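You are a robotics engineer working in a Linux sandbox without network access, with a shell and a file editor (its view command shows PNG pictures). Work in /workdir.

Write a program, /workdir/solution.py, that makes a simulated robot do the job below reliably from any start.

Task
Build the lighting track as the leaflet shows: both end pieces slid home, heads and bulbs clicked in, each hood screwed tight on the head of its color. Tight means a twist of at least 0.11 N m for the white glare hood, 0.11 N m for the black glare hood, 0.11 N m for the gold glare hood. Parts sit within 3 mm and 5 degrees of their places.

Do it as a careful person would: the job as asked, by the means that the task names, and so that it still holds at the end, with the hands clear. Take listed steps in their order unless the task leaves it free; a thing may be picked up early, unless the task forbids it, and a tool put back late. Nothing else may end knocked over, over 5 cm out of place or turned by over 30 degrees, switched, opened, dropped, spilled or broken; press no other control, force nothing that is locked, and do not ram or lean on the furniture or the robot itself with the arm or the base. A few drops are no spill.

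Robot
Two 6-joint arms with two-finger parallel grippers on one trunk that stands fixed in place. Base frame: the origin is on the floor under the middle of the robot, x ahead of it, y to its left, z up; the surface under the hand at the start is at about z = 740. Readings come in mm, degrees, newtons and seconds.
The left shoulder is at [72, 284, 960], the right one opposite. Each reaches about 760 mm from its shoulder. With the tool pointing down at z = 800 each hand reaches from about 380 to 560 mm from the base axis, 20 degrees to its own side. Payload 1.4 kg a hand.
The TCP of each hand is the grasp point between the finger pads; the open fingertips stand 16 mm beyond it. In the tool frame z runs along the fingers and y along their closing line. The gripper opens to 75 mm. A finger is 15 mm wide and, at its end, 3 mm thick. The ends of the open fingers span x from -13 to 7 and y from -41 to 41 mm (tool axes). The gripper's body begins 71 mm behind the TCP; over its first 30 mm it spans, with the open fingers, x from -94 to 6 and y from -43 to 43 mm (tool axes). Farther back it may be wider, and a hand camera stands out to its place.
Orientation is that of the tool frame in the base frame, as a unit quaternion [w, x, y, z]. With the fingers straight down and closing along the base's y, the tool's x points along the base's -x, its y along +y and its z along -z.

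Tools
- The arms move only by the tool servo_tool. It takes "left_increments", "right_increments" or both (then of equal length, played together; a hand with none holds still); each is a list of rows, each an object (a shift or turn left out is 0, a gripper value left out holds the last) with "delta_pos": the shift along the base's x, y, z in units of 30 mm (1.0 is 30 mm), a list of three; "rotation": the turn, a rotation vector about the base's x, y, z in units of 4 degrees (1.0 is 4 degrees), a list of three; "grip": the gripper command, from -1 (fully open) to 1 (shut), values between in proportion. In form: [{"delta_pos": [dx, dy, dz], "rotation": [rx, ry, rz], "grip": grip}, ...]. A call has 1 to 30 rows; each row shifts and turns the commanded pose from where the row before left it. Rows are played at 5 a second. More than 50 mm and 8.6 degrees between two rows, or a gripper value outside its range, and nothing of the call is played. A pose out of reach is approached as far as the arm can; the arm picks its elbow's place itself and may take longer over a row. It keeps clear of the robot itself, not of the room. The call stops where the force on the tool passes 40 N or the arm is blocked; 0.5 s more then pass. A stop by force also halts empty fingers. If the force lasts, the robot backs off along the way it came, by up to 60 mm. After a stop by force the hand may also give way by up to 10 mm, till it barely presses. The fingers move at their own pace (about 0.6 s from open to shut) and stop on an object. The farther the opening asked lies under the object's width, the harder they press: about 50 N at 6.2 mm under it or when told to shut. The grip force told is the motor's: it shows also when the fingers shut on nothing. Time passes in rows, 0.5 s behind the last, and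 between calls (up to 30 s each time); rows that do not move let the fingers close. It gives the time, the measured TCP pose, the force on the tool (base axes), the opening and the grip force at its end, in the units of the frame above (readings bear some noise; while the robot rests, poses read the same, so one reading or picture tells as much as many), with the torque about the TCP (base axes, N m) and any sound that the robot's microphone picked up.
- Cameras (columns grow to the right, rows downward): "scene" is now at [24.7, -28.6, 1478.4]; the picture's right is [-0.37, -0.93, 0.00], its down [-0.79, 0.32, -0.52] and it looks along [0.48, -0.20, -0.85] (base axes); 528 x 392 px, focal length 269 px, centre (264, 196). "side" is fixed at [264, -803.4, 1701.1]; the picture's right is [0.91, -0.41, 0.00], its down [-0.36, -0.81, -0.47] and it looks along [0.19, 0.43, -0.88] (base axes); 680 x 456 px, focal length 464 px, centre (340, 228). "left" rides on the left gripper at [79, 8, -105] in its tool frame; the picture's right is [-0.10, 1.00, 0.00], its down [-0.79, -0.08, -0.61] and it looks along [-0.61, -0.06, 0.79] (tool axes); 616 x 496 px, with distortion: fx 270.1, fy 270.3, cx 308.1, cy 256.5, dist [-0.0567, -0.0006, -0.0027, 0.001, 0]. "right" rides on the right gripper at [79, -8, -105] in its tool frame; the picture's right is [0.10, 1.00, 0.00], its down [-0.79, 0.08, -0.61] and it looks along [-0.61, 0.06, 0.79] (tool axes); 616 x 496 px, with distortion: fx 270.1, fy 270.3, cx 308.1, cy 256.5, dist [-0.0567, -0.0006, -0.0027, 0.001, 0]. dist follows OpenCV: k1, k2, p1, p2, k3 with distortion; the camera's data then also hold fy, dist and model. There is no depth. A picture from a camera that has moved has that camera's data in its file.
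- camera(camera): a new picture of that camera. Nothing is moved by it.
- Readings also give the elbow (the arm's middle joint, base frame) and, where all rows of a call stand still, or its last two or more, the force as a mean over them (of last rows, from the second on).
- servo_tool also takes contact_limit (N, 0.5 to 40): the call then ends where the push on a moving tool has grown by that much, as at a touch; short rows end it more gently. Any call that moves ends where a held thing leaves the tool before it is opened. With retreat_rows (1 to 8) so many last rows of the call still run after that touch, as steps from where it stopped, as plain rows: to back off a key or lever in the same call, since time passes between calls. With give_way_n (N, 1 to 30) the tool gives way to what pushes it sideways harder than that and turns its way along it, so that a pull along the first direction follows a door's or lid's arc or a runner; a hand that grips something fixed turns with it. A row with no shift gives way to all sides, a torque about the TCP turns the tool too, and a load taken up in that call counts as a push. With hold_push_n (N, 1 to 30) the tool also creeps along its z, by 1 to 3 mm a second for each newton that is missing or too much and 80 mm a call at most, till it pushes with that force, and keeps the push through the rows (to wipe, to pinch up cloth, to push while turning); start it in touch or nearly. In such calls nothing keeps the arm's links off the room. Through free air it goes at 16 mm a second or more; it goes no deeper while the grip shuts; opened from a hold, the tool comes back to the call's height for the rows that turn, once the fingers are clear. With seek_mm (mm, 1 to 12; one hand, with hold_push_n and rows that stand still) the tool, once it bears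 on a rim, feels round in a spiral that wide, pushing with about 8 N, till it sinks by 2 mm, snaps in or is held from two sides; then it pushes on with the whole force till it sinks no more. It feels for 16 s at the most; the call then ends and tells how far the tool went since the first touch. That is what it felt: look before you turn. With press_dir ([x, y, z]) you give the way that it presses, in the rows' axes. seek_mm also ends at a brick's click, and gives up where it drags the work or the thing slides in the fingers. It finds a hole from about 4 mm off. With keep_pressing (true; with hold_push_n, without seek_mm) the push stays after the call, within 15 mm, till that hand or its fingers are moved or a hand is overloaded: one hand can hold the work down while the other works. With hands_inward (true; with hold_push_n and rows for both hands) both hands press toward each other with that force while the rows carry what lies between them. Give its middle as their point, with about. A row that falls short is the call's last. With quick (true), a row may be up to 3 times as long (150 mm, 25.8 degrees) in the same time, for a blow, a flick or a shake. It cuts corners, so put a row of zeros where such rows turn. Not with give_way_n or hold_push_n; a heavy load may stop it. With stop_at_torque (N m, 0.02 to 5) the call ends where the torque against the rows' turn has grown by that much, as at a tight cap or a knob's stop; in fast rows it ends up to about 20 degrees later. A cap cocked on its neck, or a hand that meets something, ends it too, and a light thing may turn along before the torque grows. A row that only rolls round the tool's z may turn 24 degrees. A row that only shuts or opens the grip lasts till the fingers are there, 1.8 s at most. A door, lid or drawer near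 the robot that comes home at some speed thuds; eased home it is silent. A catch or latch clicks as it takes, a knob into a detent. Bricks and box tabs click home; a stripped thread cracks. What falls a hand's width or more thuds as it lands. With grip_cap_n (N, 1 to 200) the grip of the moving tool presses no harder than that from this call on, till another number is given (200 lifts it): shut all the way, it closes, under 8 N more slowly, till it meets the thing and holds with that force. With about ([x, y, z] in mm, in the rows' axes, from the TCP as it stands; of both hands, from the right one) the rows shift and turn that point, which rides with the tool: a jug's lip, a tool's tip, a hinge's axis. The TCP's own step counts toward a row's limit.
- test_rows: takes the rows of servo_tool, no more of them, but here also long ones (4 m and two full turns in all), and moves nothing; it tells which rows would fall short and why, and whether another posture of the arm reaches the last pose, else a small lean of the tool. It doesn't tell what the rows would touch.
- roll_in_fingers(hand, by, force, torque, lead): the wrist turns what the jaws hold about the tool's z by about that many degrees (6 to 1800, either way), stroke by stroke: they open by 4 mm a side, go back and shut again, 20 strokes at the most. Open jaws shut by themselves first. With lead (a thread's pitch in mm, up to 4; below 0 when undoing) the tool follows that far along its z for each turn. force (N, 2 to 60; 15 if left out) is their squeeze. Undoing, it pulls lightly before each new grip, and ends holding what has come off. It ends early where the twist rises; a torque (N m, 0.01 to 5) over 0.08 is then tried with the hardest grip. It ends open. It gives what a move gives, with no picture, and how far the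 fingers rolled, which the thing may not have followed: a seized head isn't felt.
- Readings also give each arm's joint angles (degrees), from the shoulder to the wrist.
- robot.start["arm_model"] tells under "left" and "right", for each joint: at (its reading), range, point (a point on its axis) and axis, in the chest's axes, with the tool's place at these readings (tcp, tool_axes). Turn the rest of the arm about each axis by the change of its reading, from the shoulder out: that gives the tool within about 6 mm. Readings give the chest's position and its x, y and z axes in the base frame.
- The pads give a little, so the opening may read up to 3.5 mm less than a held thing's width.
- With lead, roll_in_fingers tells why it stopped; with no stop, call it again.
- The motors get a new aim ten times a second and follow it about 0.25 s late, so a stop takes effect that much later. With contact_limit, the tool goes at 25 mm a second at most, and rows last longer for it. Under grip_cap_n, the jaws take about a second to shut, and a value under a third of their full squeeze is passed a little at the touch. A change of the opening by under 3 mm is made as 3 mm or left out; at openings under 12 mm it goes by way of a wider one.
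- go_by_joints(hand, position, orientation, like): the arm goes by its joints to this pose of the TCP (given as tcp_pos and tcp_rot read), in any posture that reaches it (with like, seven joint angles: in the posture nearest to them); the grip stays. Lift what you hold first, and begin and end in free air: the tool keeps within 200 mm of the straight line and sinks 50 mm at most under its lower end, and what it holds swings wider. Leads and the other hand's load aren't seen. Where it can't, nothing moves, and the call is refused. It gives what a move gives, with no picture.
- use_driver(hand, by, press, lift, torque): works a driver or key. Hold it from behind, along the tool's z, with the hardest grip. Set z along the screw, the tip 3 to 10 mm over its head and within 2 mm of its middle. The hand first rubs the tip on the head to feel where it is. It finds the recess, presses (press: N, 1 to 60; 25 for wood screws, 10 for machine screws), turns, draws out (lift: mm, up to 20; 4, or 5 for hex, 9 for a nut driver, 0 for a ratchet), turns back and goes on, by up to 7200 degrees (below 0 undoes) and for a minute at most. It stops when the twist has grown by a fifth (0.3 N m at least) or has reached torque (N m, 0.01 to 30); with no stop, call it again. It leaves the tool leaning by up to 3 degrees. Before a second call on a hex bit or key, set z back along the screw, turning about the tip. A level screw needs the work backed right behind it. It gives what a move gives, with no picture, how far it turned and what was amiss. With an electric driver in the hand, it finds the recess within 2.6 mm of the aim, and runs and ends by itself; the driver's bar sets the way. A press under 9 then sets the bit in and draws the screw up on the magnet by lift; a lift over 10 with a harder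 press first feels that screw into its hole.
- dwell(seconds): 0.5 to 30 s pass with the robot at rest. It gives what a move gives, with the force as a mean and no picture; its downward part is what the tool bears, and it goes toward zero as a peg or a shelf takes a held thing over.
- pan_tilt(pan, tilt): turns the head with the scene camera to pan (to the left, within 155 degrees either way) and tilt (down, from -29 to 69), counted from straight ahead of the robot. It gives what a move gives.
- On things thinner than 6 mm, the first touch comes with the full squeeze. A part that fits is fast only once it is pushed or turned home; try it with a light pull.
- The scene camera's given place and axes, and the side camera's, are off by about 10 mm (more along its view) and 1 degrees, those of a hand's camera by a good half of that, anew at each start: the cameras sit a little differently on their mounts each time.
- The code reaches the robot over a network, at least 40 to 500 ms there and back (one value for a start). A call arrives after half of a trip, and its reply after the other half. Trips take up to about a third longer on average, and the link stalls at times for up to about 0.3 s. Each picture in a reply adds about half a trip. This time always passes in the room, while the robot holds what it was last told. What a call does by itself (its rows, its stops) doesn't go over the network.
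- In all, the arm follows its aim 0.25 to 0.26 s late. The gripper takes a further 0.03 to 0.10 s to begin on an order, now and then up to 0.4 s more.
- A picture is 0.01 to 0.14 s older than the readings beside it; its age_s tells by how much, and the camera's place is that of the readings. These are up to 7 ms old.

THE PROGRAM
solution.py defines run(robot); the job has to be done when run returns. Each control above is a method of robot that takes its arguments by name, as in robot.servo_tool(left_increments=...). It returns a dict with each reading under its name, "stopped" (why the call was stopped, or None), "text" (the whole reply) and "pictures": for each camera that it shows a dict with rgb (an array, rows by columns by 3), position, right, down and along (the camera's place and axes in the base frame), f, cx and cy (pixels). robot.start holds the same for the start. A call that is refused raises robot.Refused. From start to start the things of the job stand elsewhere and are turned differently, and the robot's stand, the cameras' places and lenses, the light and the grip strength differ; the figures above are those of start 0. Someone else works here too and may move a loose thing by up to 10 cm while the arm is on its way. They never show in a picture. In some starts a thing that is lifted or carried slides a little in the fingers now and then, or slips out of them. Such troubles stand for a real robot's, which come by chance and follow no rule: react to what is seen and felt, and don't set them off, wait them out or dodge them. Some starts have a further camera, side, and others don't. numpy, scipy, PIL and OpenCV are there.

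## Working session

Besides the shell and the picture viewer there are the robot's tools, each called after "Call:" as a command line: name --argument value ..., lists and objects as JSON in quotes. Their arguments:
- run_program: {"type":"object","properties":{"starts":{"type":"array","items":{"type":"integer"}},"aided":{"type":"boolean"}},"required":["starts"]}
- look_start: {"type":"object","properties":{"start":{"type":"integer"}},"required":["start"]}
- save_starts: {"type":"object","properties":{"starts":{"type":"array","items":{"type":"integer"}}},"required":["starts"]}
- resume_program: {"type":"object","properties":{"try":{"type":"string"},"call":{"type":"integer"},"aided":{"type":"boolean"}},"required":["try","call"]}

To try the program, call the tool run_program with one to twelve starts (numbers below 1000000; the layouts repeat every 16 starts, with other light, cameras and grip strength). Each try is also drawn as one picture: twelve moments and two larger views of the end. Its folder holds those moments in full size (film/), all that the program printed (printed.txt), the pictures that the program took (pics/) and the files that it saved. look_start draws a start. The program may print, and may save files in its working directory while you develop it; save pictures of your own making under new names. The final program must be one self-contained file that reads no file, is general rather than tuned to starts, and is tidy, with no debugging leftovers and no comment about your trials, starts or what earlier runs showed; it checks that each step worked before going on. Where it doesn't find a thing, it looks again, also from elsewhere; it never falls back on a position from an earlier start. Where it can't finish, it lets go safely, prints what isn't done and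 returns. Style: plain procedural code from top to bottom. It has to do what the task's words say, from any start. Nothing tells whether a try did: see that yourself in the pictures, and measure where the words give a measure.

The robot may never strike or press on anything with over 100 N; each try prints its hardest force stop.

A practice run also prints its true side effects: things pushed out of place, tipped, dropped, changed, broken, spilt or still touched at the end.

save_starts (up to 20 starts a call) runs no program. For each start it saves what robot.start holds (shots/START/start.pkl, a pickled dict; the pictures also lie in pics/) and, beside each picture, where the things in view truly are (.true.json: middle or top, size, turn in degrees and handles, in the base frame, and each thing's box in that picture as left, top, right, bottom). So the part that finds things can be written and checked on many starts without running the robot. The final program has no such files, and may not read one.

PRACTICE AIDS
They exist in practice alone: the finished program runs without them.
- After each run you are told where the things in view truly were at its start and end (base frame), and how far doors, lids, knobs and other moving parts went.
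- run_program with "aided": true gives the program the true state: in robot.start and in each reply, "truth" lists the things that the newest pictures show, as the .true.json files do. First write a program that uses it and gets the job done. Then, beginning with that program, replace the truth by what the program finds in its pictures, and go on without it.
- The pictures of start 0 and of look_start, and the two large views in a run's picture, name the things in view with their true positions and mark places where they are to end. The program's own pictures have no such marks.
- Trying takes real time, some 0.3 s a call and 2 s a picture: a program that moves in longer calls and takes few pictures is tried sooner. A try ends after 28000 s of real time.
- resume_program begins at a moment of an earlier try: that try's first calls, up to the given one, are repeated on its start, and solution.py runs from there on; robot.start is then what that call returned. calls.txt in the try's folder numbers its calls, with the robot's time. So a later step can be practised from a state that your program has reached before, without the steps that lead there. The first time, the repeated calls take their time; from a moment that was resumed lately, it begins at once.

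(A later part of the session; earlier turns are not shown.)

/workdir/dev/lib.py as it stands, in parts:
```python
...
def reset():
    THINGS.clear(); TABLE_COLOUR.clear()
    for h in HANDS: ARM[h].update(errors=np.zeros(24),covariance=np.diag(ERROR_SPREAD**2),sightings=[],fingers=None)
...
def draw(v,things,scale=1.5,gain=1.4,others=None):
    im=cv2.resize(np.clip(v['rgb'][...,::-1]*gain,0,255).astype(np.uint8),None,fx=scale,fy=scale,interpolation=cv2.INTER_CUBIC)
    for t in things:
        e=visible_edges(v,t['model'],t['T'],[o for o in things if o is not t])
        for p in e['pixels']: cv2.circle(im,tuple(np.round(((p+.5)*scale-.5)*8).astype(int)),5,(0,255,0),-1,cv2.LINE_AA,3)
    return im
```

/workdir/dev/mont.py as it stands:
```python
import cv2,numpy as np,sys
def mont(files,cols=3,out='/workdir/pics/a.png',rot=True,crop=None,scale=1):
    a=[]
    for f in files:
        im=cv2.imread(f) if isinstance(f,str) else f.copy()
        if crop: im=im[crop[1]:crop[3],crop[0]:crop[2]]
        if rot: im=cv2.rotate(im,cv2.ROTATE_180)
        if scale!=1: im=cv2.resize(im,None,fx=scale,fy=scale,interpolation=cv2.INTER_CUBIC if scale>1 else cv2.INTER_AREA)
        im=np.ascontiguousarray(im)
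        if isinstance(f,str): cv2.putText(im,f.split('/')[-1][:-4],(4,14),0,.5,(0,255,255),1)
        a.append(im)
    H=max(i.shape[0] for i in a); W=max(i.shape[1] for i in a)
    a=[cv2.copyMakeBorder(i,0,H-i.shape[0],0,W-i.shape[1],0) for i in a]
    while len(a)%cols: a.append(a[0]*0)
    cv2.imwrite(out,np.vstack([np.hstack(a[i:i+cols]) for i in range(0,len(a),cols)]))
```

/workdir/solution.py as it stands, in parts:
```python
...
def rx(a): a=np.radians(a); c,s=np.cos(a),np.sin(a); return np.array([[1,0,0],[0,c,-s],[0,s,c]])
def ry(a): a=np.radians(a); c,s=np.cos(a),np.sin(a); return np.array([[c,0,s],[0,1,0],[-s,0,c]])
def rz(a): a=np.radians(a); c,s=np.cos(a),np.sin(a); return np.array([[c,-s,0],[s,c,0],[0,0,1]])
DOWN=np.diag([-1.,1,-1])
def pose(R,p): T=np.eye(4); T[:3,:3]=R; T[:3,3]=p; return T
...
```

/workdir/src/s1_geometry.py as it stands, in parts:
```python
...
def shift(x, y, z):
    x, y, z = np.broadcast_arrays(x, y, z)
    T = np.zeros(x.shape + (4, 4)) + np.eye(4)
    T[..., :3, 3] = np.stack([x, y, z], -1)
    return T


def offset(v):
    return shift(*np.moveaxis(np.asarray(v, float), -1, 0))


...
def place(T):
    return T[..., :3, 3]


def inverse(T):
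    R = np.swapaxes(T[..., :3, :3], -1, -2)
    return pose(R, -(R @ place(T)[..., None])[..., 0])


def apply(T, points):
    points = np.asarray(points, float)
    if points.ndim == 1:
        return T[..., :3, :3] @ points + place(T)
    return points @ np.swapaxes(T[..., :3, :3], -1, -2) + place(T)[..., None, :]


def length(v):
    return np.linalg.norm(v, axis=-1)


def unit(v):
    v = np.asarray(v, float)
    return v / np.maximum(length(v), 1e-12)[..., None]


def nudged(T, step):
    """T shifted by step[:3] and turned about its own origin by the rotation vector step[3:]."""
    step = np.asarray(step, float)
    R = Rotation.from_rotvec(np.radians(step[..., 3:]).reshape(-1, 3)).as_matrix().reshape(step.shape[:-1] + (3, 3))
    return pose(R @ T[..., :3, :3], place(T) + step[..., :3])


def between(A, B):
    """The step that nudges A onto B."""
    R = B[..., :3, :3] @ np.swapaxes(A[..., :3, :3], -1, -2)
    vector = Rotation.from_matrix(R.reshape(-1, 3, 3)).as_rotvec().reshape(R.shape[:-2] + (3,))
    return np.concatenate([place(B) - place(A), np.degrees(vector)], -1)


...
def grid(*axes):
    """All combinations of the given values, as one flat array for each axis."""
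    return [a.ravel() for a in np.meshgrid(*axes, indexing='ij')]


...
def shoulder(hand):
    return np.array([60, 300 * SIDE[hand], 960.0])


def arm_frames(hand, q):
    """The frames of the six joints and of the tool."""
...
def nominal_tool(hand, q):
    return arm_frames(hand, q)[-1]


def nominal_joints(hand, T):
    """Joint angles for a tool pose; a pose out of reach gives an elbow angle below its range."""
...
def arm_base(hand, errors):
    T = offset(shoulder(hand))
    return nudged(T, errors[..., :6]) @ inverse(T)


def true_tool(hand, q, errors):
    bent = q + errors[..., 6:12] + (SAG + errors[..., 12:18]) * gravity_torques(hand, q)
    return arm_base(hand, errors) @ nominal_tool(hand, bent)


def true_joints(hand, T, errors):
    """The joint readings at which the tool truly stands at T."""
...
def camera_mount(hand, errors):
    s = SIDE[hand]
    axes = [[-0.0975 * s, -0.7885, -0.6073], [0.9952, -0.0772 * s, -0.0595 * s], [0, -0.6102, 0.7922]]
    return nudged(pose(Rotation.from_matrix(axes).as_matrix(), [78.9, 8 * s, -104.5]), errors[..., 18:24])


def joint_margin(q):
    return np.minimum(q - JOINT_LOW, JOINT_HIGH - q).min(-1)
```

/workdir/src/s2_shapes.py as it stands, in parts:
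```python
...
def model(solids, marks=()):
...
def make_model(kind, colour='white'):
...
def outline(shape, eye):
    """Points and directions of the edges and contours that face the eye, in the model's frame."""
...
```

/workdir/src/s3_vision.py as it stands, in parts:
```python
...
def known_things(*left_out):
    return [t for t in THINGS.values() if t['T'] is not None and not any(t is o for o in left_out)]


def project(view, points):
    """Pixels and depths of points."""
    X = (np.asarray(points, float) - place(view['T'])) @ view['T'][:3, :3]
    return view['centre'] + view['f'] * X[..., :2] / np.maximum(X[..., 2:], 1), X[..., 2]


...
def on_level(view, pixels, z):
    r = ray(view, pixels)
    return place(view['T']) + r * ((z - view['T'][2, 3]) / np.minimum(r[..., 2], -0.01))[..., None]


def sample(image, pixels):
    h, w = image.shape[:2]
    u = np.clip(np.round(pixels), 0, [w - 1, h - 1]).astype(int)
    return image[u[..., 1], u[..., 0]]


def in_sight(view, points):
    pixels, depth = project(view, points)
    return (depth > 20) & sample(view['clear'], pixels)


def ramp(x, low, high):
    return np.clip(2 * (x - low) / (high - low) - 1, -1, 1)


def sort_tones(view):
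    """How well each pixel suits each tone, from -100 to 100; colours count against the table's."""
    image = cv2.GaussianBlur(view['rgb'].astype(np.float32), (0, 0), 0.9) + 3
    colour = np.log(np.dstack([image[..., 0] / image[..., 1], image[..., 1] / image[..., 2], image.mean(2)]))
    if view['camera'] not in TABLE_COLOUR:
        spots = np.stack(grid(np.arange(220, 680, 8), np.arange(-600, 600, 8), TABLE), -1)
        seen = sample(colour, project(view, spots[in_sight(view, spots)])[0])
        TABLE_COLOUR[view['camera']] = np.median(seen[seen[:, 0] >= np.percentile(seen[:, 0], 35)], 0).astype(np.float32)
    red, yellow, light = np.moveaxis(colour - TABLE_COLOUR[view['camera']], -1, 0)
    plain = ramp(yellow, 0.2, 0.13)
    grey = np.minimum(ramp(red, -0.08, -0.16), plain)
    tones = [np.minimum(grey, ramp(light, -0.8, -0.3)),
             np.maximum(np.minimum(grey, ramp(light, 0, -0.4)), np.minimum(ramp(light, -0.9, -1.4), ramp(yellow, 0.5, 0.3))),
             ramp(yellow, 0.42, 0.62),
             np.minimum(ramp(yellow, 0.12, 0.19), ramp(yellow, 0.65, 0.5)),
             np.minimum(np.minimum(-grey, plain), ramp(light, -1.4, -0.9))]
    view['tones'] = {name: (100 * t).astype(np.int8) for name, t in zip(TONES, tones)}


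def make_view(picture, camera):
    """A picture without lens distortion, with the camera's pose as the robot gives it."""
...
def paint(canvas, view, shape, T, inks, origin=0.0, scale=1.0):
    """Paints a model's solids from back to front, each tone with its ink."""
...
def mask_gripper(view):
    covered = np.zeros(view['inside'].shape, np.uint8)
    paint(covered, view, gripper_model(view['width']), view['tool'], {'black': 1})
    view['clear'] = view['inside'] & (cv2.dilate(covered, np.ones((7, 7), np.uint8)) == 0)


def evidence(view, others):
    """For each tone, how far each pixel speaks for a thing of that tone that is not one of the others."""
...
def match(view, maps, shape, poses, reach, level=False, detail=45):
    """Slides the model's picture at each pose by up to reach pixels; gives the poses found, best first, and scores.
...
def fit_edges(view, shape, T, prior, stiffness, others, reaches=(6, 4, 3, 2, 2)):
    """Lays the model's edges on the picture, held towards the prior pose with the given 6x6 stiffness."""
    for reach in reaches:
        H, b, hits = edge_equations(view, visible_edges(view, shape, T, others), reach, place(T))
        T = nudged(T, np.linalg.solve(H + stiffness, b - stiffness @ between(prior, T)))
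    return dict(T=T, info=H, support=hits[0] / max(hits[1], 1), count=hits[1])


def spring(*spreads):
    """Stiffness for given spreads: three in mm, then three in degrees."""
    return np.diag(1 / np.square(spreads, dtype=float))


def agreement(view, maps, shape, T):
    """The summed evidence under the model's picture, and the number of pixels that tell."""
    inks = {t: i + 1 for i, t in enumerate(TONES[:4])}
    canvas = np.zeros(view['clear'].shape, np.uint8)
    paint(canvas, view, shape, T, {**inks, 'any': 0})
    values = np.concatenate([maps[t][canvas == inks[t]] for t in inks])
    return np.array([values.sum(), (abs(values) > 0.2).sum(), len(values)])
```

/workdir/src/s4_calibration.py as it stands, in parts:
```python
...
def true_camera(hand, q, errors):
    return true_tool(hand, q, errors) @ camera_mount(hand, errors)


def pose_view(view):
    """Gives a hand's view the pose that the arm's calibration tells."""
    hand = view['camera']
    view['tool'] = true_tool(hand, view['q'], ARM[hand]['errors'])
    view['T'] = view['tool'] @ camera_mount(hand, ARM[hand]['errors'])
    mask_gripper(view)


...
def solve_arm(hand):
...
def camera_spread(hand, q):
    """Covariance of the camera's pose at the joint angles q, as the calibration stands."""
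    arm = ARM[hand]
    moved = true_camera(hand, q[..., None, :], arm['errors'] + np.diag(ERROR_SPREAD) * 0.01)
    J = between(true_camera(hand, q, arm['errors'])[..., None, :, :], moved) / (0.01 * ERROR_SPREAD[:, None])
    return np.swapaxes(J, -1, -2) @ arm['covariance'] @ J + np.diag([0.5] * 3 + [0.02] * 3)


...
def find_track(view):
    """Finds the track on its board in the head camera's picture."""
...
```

```bash
cd /workdir/src; cat > s5_motion.py <<'EOF'


# ---------------------------------------------------------------- clearance

OPEN = 75.0
FAR = 40.0   # clearances are not told apart beyond this
CHEST = model([box(-250, 175, -430, 430, TABLE, 868, 'black', step=200)])
HAND_POINTS = {}


def hand_points(hand, width):
    """Points on the fingers and balls round the rest of the hand: rows of x, y, z, radius in the tool frame."""
    key = (hand, round(width))
    if key not in HAND_POINTS:
        rows = []
        for z in (16, 8, 0, -10, -20, -32, -45, -58):
            back = np.interp(z, (-58, 13, 16), (-72, -6.5, -5))
            thick = np.interp(z, (-58, -13, 16), (27, 7.7, 2.6))
            for x in np.linspace(back, 6.6, int((6.6 - back) / 11) + 2):
                rows += [(x, s * (width / 2 + y), z, 0) for s in (1, -1) for y in (0, thick)]
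        half = max(36, width / 2 + 18)
        rows += [(x, y, -76, 11) for x in np.linspace(-85, -2, 6) for y in np.linspace(-half, half, 7)]
        rows += [(-44, 0, z, 34) for z in (-105, -135, -165, -195)]
        rows += [(x, 4 * SIDE[hand], -122, 12) for x in (0, 20, 40, 60)] + [(86, 8 * SIDE[hand], -114, 28)]
        HAND_POINTS[key] = np.array(rows, np.float32)
    return HAND_POINTS[key]


def skin(shape):
    """Points all over a model, as rows of x, y, z, 0."""
    if 'skin' not in shape:
        rows = [shape['edges'][::3, :3]]
        a = np.arange(16) * np.pi / 8
        for r0, z0, r1, z1, _, _ in shape['cones']:
            rows += [np.c_[r * np.cos(a), r * np.sin(a), z + 0 * a] for r, z in np.linspace((r0, z0), (r1, z1), 4)[1:-1]]
        shape['skin'] = np.pad(np.vstack(rows), ((0, 0), (0, 1))).astype(np.float32)
    return shape['skin']


def room(poses, balls, obstacles, floor=TABLE):
    """For each pose, the least clearance of the balls that ride on it from the floor and from the obstacles."""
    points, radii = balls[:, :3], balls[:, 3]
    least = np.minimum((poses[:, 2, :3] @ points.T - radii).min(1) + poses[:, 2, 3] - floor, FAR)
    extent = (length(points) + radii).max()
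    for obstacle in obstacles:
        hull, local = obstacle['model']['hull'], inverse(obstacle['T']) @ poses
        middle, half = (hull.max(0) + hull.min(0)) / 2, (hull.max(0) - hull.min(0)) / 2
        near = np.nonzero((least > -15) & (length(np.maximum(abs(place(local) - middle) - half, 0)) < extent + FAR))[0]
        for first in range(0, len(near), 500):
            rows = near[first:first + 500]
            X = apply(local[rows], points)
            i, j = np.nonzero((abs(X - middle) - half).max(-1) - radii < least[rows, None])
            if len(i):
                np.minimum.at(least, rows[i], gap(obstacle['model'], X[i, j]) - radii[j])
    return least


def obstacles_for(hand, *left_out):
    return known_things(*left_out) + [dict(model=CHEST, T=arm_base(hand, ARM[hand]['errors']))]


def arm_room(hand, q, floor):
    """Clearance of the hand, its load and the wrist at each row of joint angles."""
    arm = ARM[hand]
    balls, load = hand_points(hand, width_of(hand)), arm['load']
    if load:
        carried = skin(load['model']).copy()
        carried[:, :3] = apply(arm['hold'], carried[:, :3])
        balls = np.vstack([balls, carried])
    obstacles = obstacles_for(hand, load)
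    wrist = arm_base(hand, arm['errors']) @ arm_frames(hand, q)[3]
    return np.minimum(room(true_tool(hand, q, arm['errors']), balls, obstacles, floor),
                      room(wrist, np.array([[0, 0, 0, 45.0], [0, 0, -60, 40]]), obstacles, floor))


# ---------------------------------------------------------------- moving

ROBOT = {}
FRICTION = np.array([0.06, 0.3, 0.25, 0.35, 0.45, 0.48])   # how far each joint trails its aim
CRUISE = TABLE + 62   # journeys pass above every loose part


class Setback(Exception):
    """A step did not work out and has to be planned anew."""


def command(name, **arguments):
    try:
        reply = getattr(ROBOT['robot'], name)(**arguments)
    except ROBOT['robot'].Refused as refusal:
        raise Setback(f'{name} was refused: {refusal}') from None
    if 'left_tcp_pos' in reply:
        ROBOT['reading'] = reply
    return reply


def joints_of(hand):
    """The joint angles, worked out from the tool's reading, which is the finer one."""
    reading = ROBOT['reading']
    w, x, y, z = reading[hand + '_tcp_rot']
    told = np.delete(np.array(reading[hand + '_joint angles'], float), 2)
    q = nominal_joints(hand, pose(Rotation.from_quat([x, y, z, w]).as_matrix(), reading[hand + '_tcp_pos']))
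    return q if abs(q - told).max() < 0.5 else told


def width_of(hand):
    return float(ROBOT['reading'][hand + '_width'])


def tool_of(hand):
    return true_tool(hand, joints_of(hand), ARM[hand]['errors'])


def joints_for(hand, T):
    return true_joints(hand, T, ARM[hand]['errors'])


def rows_for(poses):
    steps = between(poses[:-1], poses[1:])
    return [{'delta_pos': (s[:3] / 30).tolist(), 'rotation': (s[3:] / 4).tolist()} for s in steps]


def note_lag(hand, aim):
    """Keeps how far the joints' aims lie ahead of the joints; friction bounds that."""
    ARM[hand]['lag'] = np.clip(aim - joints_of(hand), -2 * FRICTION, 2 * FRICTION)


def play(hand, path, rest=1, **options):
    """Plays rows of joint angles, aiming ahead by the joints' friction. Gives the last reply."""
    q = joints_of(hand)
    lag = ARM[hand]['lag']
    aims = [q + lag]
    for step, target in zip(np.diff(np.vstack([q, path]), axis=0), path):
        lag = np.where(abs(step) > 0.03, np.clip(lag + 6 * step, -FRICTION, FRICTION), lag)
        aims.append(target + lag)
    aims = np.array(aims + aims[-1:] * rest)
    rows = rows_for(nominal_tool(hand, aims))
    for first in range(0, len(rows), 30):
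        reply = command('servo_tool', **{hand + '_increments': rows[first:first + 30]}, **options)
        if reply['stopped']:
            break
    note_lag(hand, aims[-1] if not reply['stopped'] else joints_of(hand))
    return reply


def paced(hand, waypoints, pace):
    """Rows along a line through joint waypoints, eased in and out, at up to pace mm a row."""
    dense = np.vstack([waypoints[:1]] + [np.linspace(a, b, 13)[1:] for a, b in zip(waypoints, waypoints[1:])])
    poses = nominal_tool(hand, dense)
    steps = between(poses[:-1], poses[1:])
    effort = np.r_[0, np.cumsum(np.maximum(length(steps[:, :3]), 5.6 * length(steps[:, 3:])) + 1e-9)]
    count = int(np.ceil(effort[-1] / pace)) + (2 if effort[-1] > pace else 0)
    speeds = np.minimum(np.minimum(np.arange(count) + 1, np.arange(count, 0, -1) * 0.6), 2)
    speeds = speeds if speeds.max() / speeds.sum() * effort[-1] <= pace * 1.1 else np.ones(count)
    marks = np.cumsum(speeds) / speeds.sum() * effort[-1]
    return np.stack([np.interp(marks, effort, column) for column in dense.T], -1)


def line_to(hand, T):
    """Joint waypoints of the straight way from where the tool is to T."""
    start = tool_of(hand)
    step = between(start, T)
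    count = int(max(length(step[:3]) / 15, length(step[3:]) / 4)) + 2
    waypoints = joints_for(hand, nudged(start, np.linspace(0, 1, count)[:, None] * step))
    if joint_margin(waypoints[1:]).min() < 0.7:
        raise Setback('a pose is out of reach')
    return waypoints


def move_straight(hand, T, pace=20.0, **options):
    return play(hand, paced(hand, line_to(hand, T), pace), **options)


def settle(hand, T, tolerance=0.8):
    """Trims the tool onto T."""
    for _ in range(3):
        miss = between(tool_of(hand), T)
        if length(miss[:3]) < tolerance and length(miss[3:]) < 0.5 * tolerance:
            return
        move_straight(hand, T, 8)


def route(hand, goal):
    """Joint waypoints to the goal that keep the hand and its load clear, or None."""
    start = joints_of(hand)
    ends = arm_room(hand, np.array([start, goal]), CRUISE)

    def spare(waypoints):
        dense = np.vstack([np.linspace(a, b, int(abs(b - a).max() / 2.5) + 2) for a, b in zip(waypoints, waypoints[1:])])
        tips = place(nominal_tool(hand, dense))
        wanted = np.minimum(np.minimum(ends[0] - 3 + 0.12 * length(tips - tips[0]), ends[1] - 3 + 0.12 * length(tips - tips[-1])), 22)
        return (arm_room(hand, dense, CRUISE) - wanted).min()

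    def raised(q, height):
        T = true_tool(hand, q, ARM[hand]['errors'])
        inward = unit((shoulder(hand) - place(T)) * [1, 1, 0])
        options = joints_for(hand, offset(np.array([0, 0, height]) + np.arange(0, 1.6, 0.3)[:, None] * height * inward) @ T)
        return options[np.argmax(np.minimum(joint_margin(options), 3))]

    tries = [[start, goal]]
    for height in (30, 60, 100, 150):
        tries += [[start, raised((start + goal) / 2, height), goal], [start, raised(start, height), raised(goal, height), goal]]
    for height in (40, 90) * 20:
        via = raised(np.clip((start + goal) / 2 + RANDOM.normal(0, 18, 6), JOINT_LOW + 8, JOINT_HIGH - 8), 100)
        tries.append([start, raised(start, height), via, raised(goal, height), goal])
    for waypoints in map(np.array, tries):
        if joint_margin(waypoints[1:]).min() > 1 and spare(waypoints) >= 0:
            return waypoints
    return None


def travel(hand, goal):
    """Takes the hand to the joint angles by a clear way, with the other hand parked."""
    other = HANDS[hand == 'left']
    if not ARM[other]['parked'] and not ARM[hand].get('parking'):
        park(other)
    ARM[hand]['parked'] = False
    for _ in range(3):
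        waypoints = route(hand, goal)
        if waypoints is None:
            raise Setback('no clear way')
        reply = play(hand, paced(hand, waypoints, 30 if ARM[hand]['load'] else 40), rest=2)
        if ARM[hand]['load'] and reply['stopped']:
            raise Setback(f'stopped on the way: {reply["stopped"]}')
        if abs(joints_of(hand) - goal).max() < 2.5:
            return
    raise Setback('the arm does not get there')


def park(hand):
    """Swings the arm out to its own side, clear of the other arm and of the head camera's sight."""
    ARM[hand]['parking'] = True
    try:
        travel(hand, nominal_joints(hand, shift(150, 580 * SIDE[hand], 1010) @ rz(72 * SIDE[hand]) @ DOWN))
    finally:
        ARM[hand]['parking'] = False
    ARM[hand]['parked'] = True


def set_grip(hand, width, **options):
    grip = float(np.clip(1 - 2 * width / OPEN, -1, 1))
    return command('servo_tool', **{hand + '_increments': [{'grip': grip}]}, **options)


def look(hand):
    view = make_view(command('camera', camera=hand)['pictures'][hand], hand)
    view.update(q=joints_of(hand), width=width_of(hand))
    pose_view(view)
    sort_tones(view)
    return view


def look_from_head(pan=0):
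    command('pan_tilt', pan=pan, tilt=55)
    view = make_view(command('camera', camera='scene')['pictures']['scene'], 'scene')
    covered = np.zeros(view['inside'].shape, np.uint8)
    paint(covered, view, CHEST, np.eye(4), {'black': 1})
    view['clear'] = view['inside'] & (covered == 0)
    sort_tones(view)
    return view
EOF
cat > s6_survey.py <<'EOF'


# ---------------------------------------------------------------- survey

SCENE = {}


def add_things():
    names = [('track', 'track', 'white'), ('leaflet', 'leaflet', 'white'), ('head block', 'head block', 'wood'),
             ('bulb block', 'bulb block', 'wood'), ('power feed', 'feed', 'white'), ('end cap', 'cap', 'white')]
    for i, colour in enumerate(COLOURS):
        names += [(f'{colour} head', 'head', colour), (f'bulb {i + 1}', 'bulb', 'white'), (f'{colour} hood', 'hood', colour)]
    for name, kind, colour in names:
        THINGS[name] = dict(name=name, kind=kind, colour=colour, model=make_model(kind, colour), T=None, fitted=False)


def find_table(view):
    """The outline of the table top, from the head camera's picture."""
    x, y = np.meshgrid(np.arange(150, 1200, 10.0), np.arange(-1200, 1200, 10.0))
    spots = np.dstack([x, y, 0 * x + TABLE])
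    top = (sample(view['tones']['table'], project(view, spots)[0]) > 0) & in_sight(view, spots)
    _, labels, stats, _ = cv2.connectedComponentsWithStats(cv2.erode(top.astype(np.uint8), np.ones((3, 3), np.uint8)))
    top = labels == 1 + stats[1:, cv2.CC_STAT_AREA].argmax()
    SCENE['table'] = ConvexHull(np.c_[x[top], y[top]]).equations


def table_margin(points):
    """How far inside the table's outline points lie."""
    return -(points[..., :2] @ SCENE['table'][:, :2].T + SCENE['table'][:, 2]).max(-1) + 10


def find_leaflet(view):
    leaflet, track = THINGS['leaflet'], THINGS['track']
    maps = evidence(view, [track])
    standing = rz(-90) @ rx(64)
    poses = offset(place(track['T']) + [360, 0, 133]) @ rz(np.arange(-50, 51, 5.0)) @ standing
    for reach in (70, 10):
        poses, scores = match(view, maps, leaflet['model'], poses, reach, level=True, detail=60)
        poses = offset(place(poses[0])) @ rz(np.arange(-8, 8.1, 2)) @ offset(-place(poses[0])) @ poses[0]
    total, telling, _ = agreement(view, maps, leaflet['model'], poses[4])
    if total > 0.3 * telling > 0:
        leaflet['T'] = fit_edges(view, leaflet['model'], poses[4], poses[4], spring(10, 10, 0.1, 0.1, 0.1, 3), [], (3, 2, 2))['T']


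def viewpoints(hand):
    """Many joint poses at which the hand hangs well above the table, with the camera's poses."""
    count, s = 6000, SIDE[hand]
    swing = RANDOM.uniform(-75, 70, count)
    lean = RANDOM.uniform(0, 360, count)
    tools = (offset(shoulder(hand) * [1, 1, 0]) @ rz(s * swing) @ shift(RANDOM.uniform(230, 560, count), 0, RANDOM.uniform(880, 1010, count))
             @ rz(lean) @ ry(RANDOM.uniform(0, 45, count)) @ rz(RANDOM.uniform(-110, 110, count) - lean) @ DOWN)
    q = joints_for(hand, tools)
    q = q[(joint_margin(q) > 9) & (q[:, 2] > 42) & (place(tools)[:, 0] > 240)]
    q = q[arm_room(hand, q, CRUISE + 20) >= FAR]
    return q, true_camera(hand, q, ARM[hand]['errors'])


def sight_quality(hand, cameras, points):
    """How well each camera pose shows each point, from 0 to 1."""
    blank = dict(SCENE['lens', hand], T=camera_mount(hand, ARM[hand]['errors']), tool=np.eye(4), width=OPEN)
    mask_gripper(blank)
    blank.update(T=np.eye(4), clear=cv2.erode(blank['clear'].astype(np.uint8), np.ones((41, 41), np.uint8)) > 0)
    local = apply(inverse(cameras), points)
    distance = length(local)
    steep = (place(cameras)[:, None, 2] - points[:, 2]) / distance
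    return in_sight(blank, local) * np.clip((700 - distance) / 350, 0, 1) * np.clip((steep - 0.3) / 0.4, 0, 1)


def journey_cost(hand, q):
    return abs(q - joints_of(hand)).max(-1) / 100 + 0.6 * ARM[hand]['parked']


def calibrate(hand):
    """Looks at the track from the poses that tell most about the arm's errors. Gives the views."""
    track = THINGS['track']
    q, cameras = viewpoints(hand)
    line = apply(track['T'], np.stack(grid(0, np.arange(-270, 271, 30), 20), -1))
    sight = sight_quality(hand, cameras, line).mean(1)
    good = np.argsort(sight)[::-1][:max(40, min(500, (sight > 0.55 * sight.max()).sum()))]
    q, sight, views = q[good], sight[good], []
    for _ in range(12):
        known = len(ARM[hand]['sightings'])
        if known >= 7:
            break
        news = np.linalg.slogdet(camera_spread(hand, q))[1] if known else 0
        pick = np.argmax(0.5 * news + (4 if known else 12) * sight - 0.7 * journey_cost(hand, q))
        goal, q, sight = q[pick], np.delete(q, pick, 0), np.delete(sight, pick)
        try:
            travel(hand, goal)
        except Setback:
            continue
        view = look(hand)
        if known < 3:
            fit_fingers(view)
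            solve_arm(hand)
            pose_view(view)
        sight_track(view)
        views.append(view)
    if len(ARM[hand]['sightings']) < 3:
        raise Setback(f'the {hand} camera does not find the track')
    for view in views:
        pose_view(view)
    return views


def table_cells():
    cells = np.stack(grid(np.arange(190, 850, 30.0), np.arange(-1000, 1000, 30.0), TABLE + 20), -1)
    reach = np.minimum(*(length((cells - shoulder(hand))[:, :2]) for hand in HANDS))
    return cells[(table_margin(cells) > -30) & (reach < 780)]


def coverage(view, cells):
    return sight_quality(view['camera'], view['T'][None], cells)[0]


def look_further(cells, weights, seen):
    """Takes the view that best shows the weighted cells that are not yet well seen; None if none adds much."""
    options = []
    for hand in HANDS:
        if not ARM[hand]['load']:
            q, cameras = viewpoints(hand)
            gain = np.maximum(sight_quality(hand, cameras[:800], cells) - seen, 0) @ weights
            worth = gain / (2 + journey_cost(hand, q[:800]))
            options.append((worth.max(), gain[worth.argmax()], hand, q[worth.argmax()]))
    _, gain, hand, goal = max(options, key=lambda option: option[0])
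    if gain < 2:
        return None
    travel(hand, goal)
    return look(hand)


def begin(robot):
    ROBOT.update(robot=robot, reading=robot.start)
    add_things()
    for hand in HANDS:
        ARM[hand].update(lag=np.zeros(6), load=None, hold=None, parked=False)
        lens = make_view(command('camera', camera=hand)['pictures'][hand], hand)
        SCENE['lens', hand] = {key: lens[key] for key in ('f', 'centre', 'inside')}
    for hand in sorted(HANDS, key=lambda h: -SIDE[h] * place(tool_of(h))[1]):
        park(hand)
    for pan in (0, 25, -25):
        view = look_from_head(pan)
        if find_track(view):
            find_table(view)
            find_leaflet(view)
            return view
    raise Setback('the track is not to be seen')
EOF
cat > ../dev/devlog.py <<'EOF'


# ---- development logging
import pickle, time
LOG = []
_command = command
def command(name, **arguments):
    reply = _command(name, **arguments)
    LOG.append((name, arguments, reply))
    return reply
def save_log(extra=None):
    pickle.dump(dict(start=ROBOT['robot'].start, log=LOG, extra=extra), open('log.pkl', 'wb'))
def slim(view):
    return {k: v for k, v in view.items() if k not in ('smooth', 'tones')}
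np.set_printoptions(precision=1, suppress=True, linewidth=170)
EOF
cat > ../dev/e2.py <<'EOF'
_travel = travel
def travel(hand, goal):
    n = len(LOG); _travel(hand, goal)
    TR.append(np.r_[joints_of(hand) - goal, len(LOG) - n])
TR = []
def run(robot):
    views = []; head = None
    try:
        head = begin(robot)
        for hand in HANDS:
            views += calibrate(hand)
        cells = table_cells(); seen = np.max([coverage(v, cells) for v in views], 0)
        for _ in range(8):
            v = look_further(cells, np.ones(len(cells)), seen)
            if v is None: break
            views.append(v); seen = np.maximum(seen, coverage(v, cells))
        print('views', len(views), 'sightings', [len(ARM[h]['sightings']) for h in HANDS], 'seen', np.percentile(seen, [2, 10, 50]), 't', ROBOT['reading']['time'])
        print('joint err rms', np.sqrt((np.array(TR) ** 2).mean(0)).round(2).tolist())
    finally:
        save_log(dict(views=[slim(v) for v in views], head=head and slim(head), ARM=ARM, THINGS=THINGS, SCENE=SCENE, TC=TABLE_COLOUR))
EOF
cat > ../dev/build.sh <<'EOF'
#!/bin/bash
# build.sh [extra files]
cd /workdir; cat src/s[0-9]*.py > solution.py; for f in "$@"; do cat dev/$f >> solution.py; done; python -m py_compile solution.py && wc -l solution.py
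EOF
chmod +x ../dev/build.sh; ../dev/build.sh devlog.py e2.py
cat > ../dev/mock.py <<'EOF'
# kinematic mock robot: pictures are replayed stills
import pickle,numpy as np
class Mock:
    class Refused(Exception): pass
    def __init__(s,N,start,head):
        s.N=N; s.start=start; s.head=head; s.t=0; s.calls=0
        s.T={h:N['nominal_tool'](h,np.delete(start[h+'_joint angles'],2)) for h in ('left','right')}; s.w={'left':75.,'right':75.}
    def reply(s):
        r={'time':s.t,'stopped':None,'text':''}
        for h,T in s.T.items():
            x,y,z,w=s.N['Rotation'].from_matrix(T[:3,:3]).as_quat(); r[h+'_tcp_rot']=[w,x,y,z]; r[h+'_tcp_pos']=T[:3,3].tolist(); r[h+'_joint angles']=np.insert(s.N['nominal_joints'](h,T),2,0).tolist(); r[h+'_width']=s.w[h]
        return r
    def servo_tool(s,**kw):
        s.calls+=1
        for h in s.T:
            for r in kw.get(h+'_increments',[]):
                d=np.r_[np.array(r.get('delta_pos',[0,0,0]))*30,np.array(r.get('rotation',[0,0,0]))*4]
                assert np.linalg.norm(d[:3])<=50 and np.linalg.norm(d[3:])<=8.6,d
                s.T[h]=s.N['nudged'](s.T[h],d); s.t+=.2
        s.t+=.5; return s.reply()
    def pan_tilt(s,**kw): return s.reply()
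    def camera(s,camera): return {'pictures':{camera:s.head if camera=='scene' else s.start['pictures'][camera]}}
EOF
cat > ../dev/t6.py <<'EOF'
exec(open('/workdir/dev/lib.py').read())
from mock import Mock
log=pickle.load(open('/workdir/runs/005_start3/log.pkl','rb')); head=[r for n,k,r in log if n=='camera'][0]['pictures']['scene']
R=Mock(globals(),log[0][2],head); t=time.time(); v=begin(R); print(time.time()-t,R.t,THINGS['leaflet']['T'],len(SCENE['table']))
def sight_track(view): ARM[view['camera']]['sightings'].append((view['q'],view['T'],THINGS['track']['T'],np.diag([1,1,1,6,6,6.]))); solve_arm(view['camera'])
def fit_fingers(view): pass
V=[]
for h in HANDS:
    t=time.time(); W=calibrate(h); V+=W; print(time.time()-t,R.t)
    for w in W: print(w['q'],place(w['T']))
cells=table_cells(); seen=np.max([coverage(w,cells) for w in V],0)
for _ in range(8):
    t=time.time(); w=look_further(cells,np.ones(len(cells)),seen)
    if w is None: break
    seen=np.maximum(seen,coverage(w,cells)); print(w['camera'],place(w['T']),np.percentile(seen,[2,10,50]),time.time()-t,R.t)
mont([draw(v,known_things(),2,1)],1,rot=False)
EOF
cd ../dev; python t6.py
```

```text
1152 solution.py
0.7247753143310547 8.400000000000006 [[   0.17    0.43   -0.89 1032.32]
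 [  -0.98    0.08   -0.16  162.8 ]
 [   0.      0.9     0.44  873.  ]
 [   0.      0.      0.      1.  ]] 11
1.4950532913208008 39.80000000000002
[24.69 32.87 74.4  68.86 89.16 24.4 ] [ 321.45  130.99 1020.44]
[ 77.32  33.05  82.    46.09 131.93 -81.07] [ 280.18  -73.93 1086.51]
[  -4.1    13.55   91.15   68.49   71.64 -100.59] [ 435.42  421.11 1042.64]
[-27.13   6.06 135.47  40.74  46.11  62.17] [ 274.13  276.41 1022.57]
[ 23.45 -29.5  128.14  43.34  97.83  12.56] [ 173.13  239.64 1026.23]
[ 36.08  22.5   78.35  78.93 103.94  41.04] [ 248.22   91.39 1061.64]
[10.1  36.46 71.26 67.24 49.48 48.26] [ 382.8   135.04 1078.09]
1.4856739044189453 76.10000000000046
[ 72.56  39.77  66.92  64.37 125.45 -95.94] [ 329.54  108.02 1093.26]
[24.85 41.68 59.27 72.99 50.63 31.29] [ 340.79  -78.4  1068.56]
[ 53.23  14.33  97.58  44.61 109.94  69.65] [204.18  34.64 999.37]
[ 18.33  -6.32 138.11  19.75  62.44  74.57] [ 219.81 -108.33 1015.59]
[ 32.39  38.83  58.26  72.68 109.18 -10.17] [ 372.54 -158.6  1049.22]
[ 61.75   4.1  113.17  50.13 106.17 -95.42] [ 331.26  -78.13 1067.25]
[ 43.69  25.94  76.52  76.35  90.4  -99.89] [ 445.85  -97.5  1063.76]
right [ 487.95 -427.   1066.59] [0.   0.   0.84] 0.5828754901885986 79.4000000000005
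left [ 406.75  396.74 1039.61] [0.   0.22 0.93] 0.6091597080230713 88.60000000000062
left [ 408.48  477.59 1066.5 ] [0.   0.41 0.95] 0.48474740982055664 91.30000000000065
left [ 521.57  191.02 1020.85] [0.   0.53 0.98] 0.4483509063720703 94.60000000000069
right [ 508.09 -376.32 1027.94] [0.35 0.65 1.  ] 0.5811450481414795 105.60000000000083
left [ 549.39   79.95 1023.96] [0.46 0.72 1.  ] 0.6122334003448486 119.70000000000101
left [ 191.12  557.63 1036.38] [0.53 0.77 1.  ] 0.44930171966552734 125.00000000000108
left [ 487.33  462.43 1019.76] [0.61 0.81 1.  ] 0.4556002616882324 128.90000000000109
```

```bash
cd /workdir/dev; cat > t7.py <<'EOF'
exec(open('/workdir/dev/lib.py').read())
from mock import Mock
ims=[]
for run in ['005_start3','005_start6','005_start19']:
    reset()
    log=pickle.load(open(f'/workdir/runs/{run}/log.pkl','rb')); head=[r for n,k,r in log if n=='camera'][0]['pictures']['scene']
    R=Mock(globals(),log[0][2],head); v=begin(R); print(TABLE_COLOUR)
    ims.append(draw(v,known_things(),1.2,1))
    t=v['tones']; ims.append(cv2.resize(np.clip(np.dstack([t['white'],t['wood'],t['table']]).astype(float)+100,0,255).astype(np.uint8),None,fx=1.2,fy=1.2))
    ims.append(cv2.resize(np.clip(np.dstack([t['black'],t['gold'],t['gold']]).astype(float)+100,0,255).astype(np.uint8),None,fx=1.2,fy=1.2))
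mont(ims,3,rot=False)
EOF
python t7.py
```

```text
{'scene': array([0.32, 0.01, 4.56], dtype=float32)}
{'scene': array([0.36, 0.06, 4.15], dtype=float32)}
{'scene': array([0.33, 0.05, 4.34], dtype=float32)}
```

View /workdir/pics/a.png

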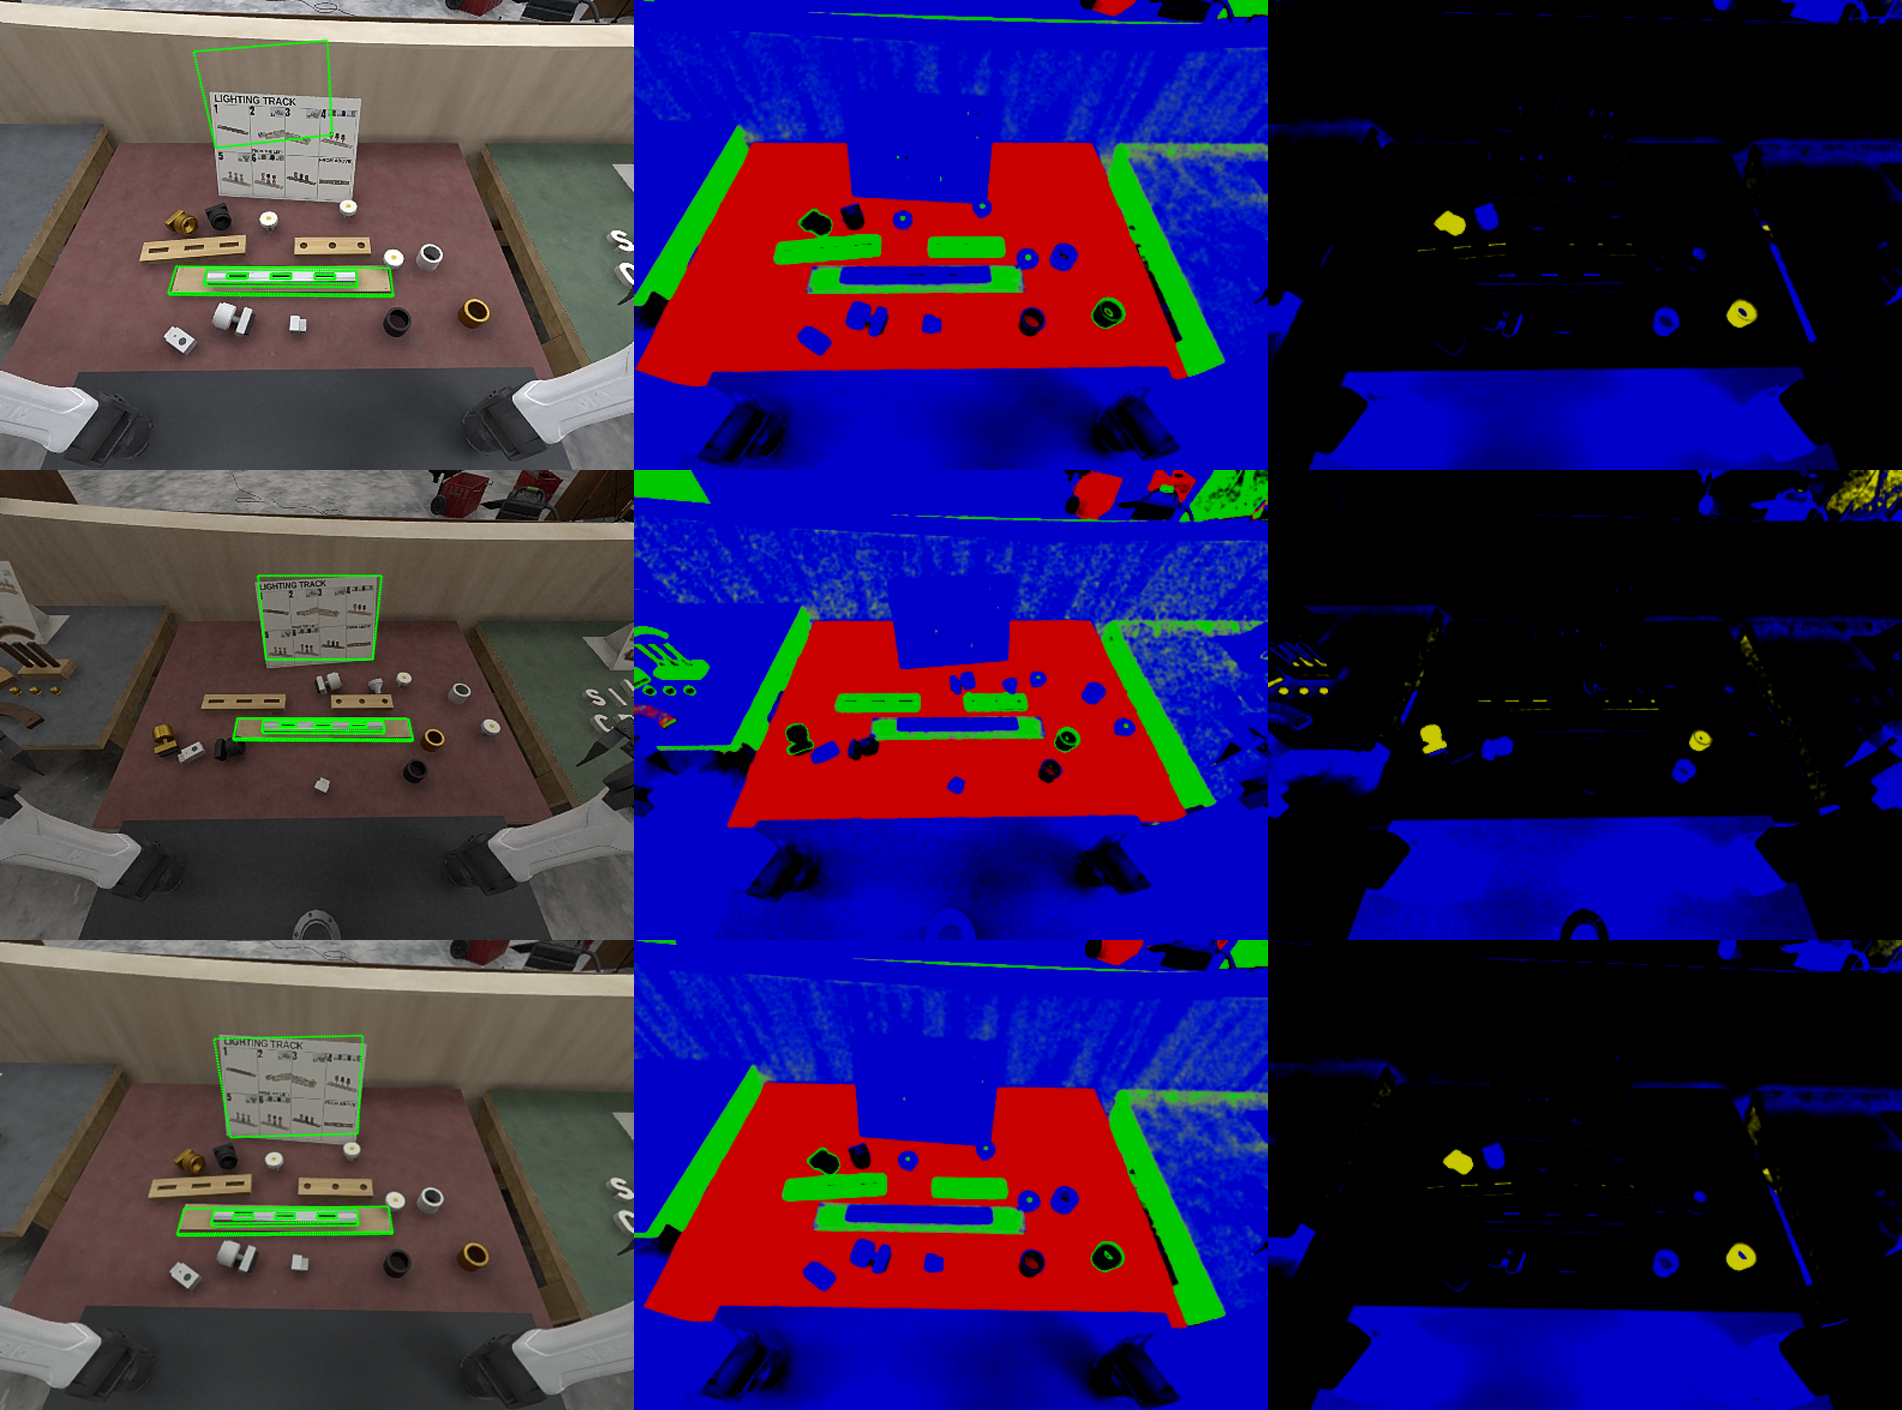

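```bash
cd /workdir/dev; python - <<'EOF'
p='/workdir/src/s6_survey.py'; s=open(p).read()
s=s.replace("""    maps = evidence(view, [track])
    standing""","""    maps = evidence(view, [track])
    maps['white'] *= over_table(view, TABLE, 15)
    standing""")
s=s.replace('''def find_leaflet(view):''','''def over_table(view, z, margin):
    """The pixels that look at the level z at least the margin inside the table's outline."""
    h, w = view['clear'].shape
    pixels = np.dstack(np.meshgrid(np.arange(1.5, w, 4), np.arange(1.5, h, 4)))
    inside = table_margin(on_level(view, pixels, z)) > margin
    return cv2.resize(inside.astype(np.uint8), (w, h), interpolation=cv2.INTER_NEAREST) > 0


def find_leaflet(view):''')
s=s.replace("""    for reach in (70, 10):""","""    for reach in (60, 10, 5):""")
open(p,'w').write(s)
p='/workdir/src/s3_vision.py'; s=open(p).read()
s=s.replace("ramp(yellow, 0.12, 0.19)","ramp(yellow, 0.09, 0.16)")
open(p,'w').write(s)
EOF
python t7.py; python t6.py | head -4; ./build.sh devlog.py e2.py
```

```text
{'scene': array([0.32, 0.01, 4.56], dtype=float32)}
{'scene': array([0.36, 0.06, 4.15], dtype=float32)}
{'scene': array([0.33, 0.05, 4.34], dtype=float32)}
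0.6124980449676514 8.400000000000006 [[ -0.08   0.44  -0.9  756.98]
 [ -1.    -0.03   0.07  97.76]
 [  0.     0.9    0.44 873.  ]
 [  0.     0.     0.     1.  ]] 11
1161 solution.py
```

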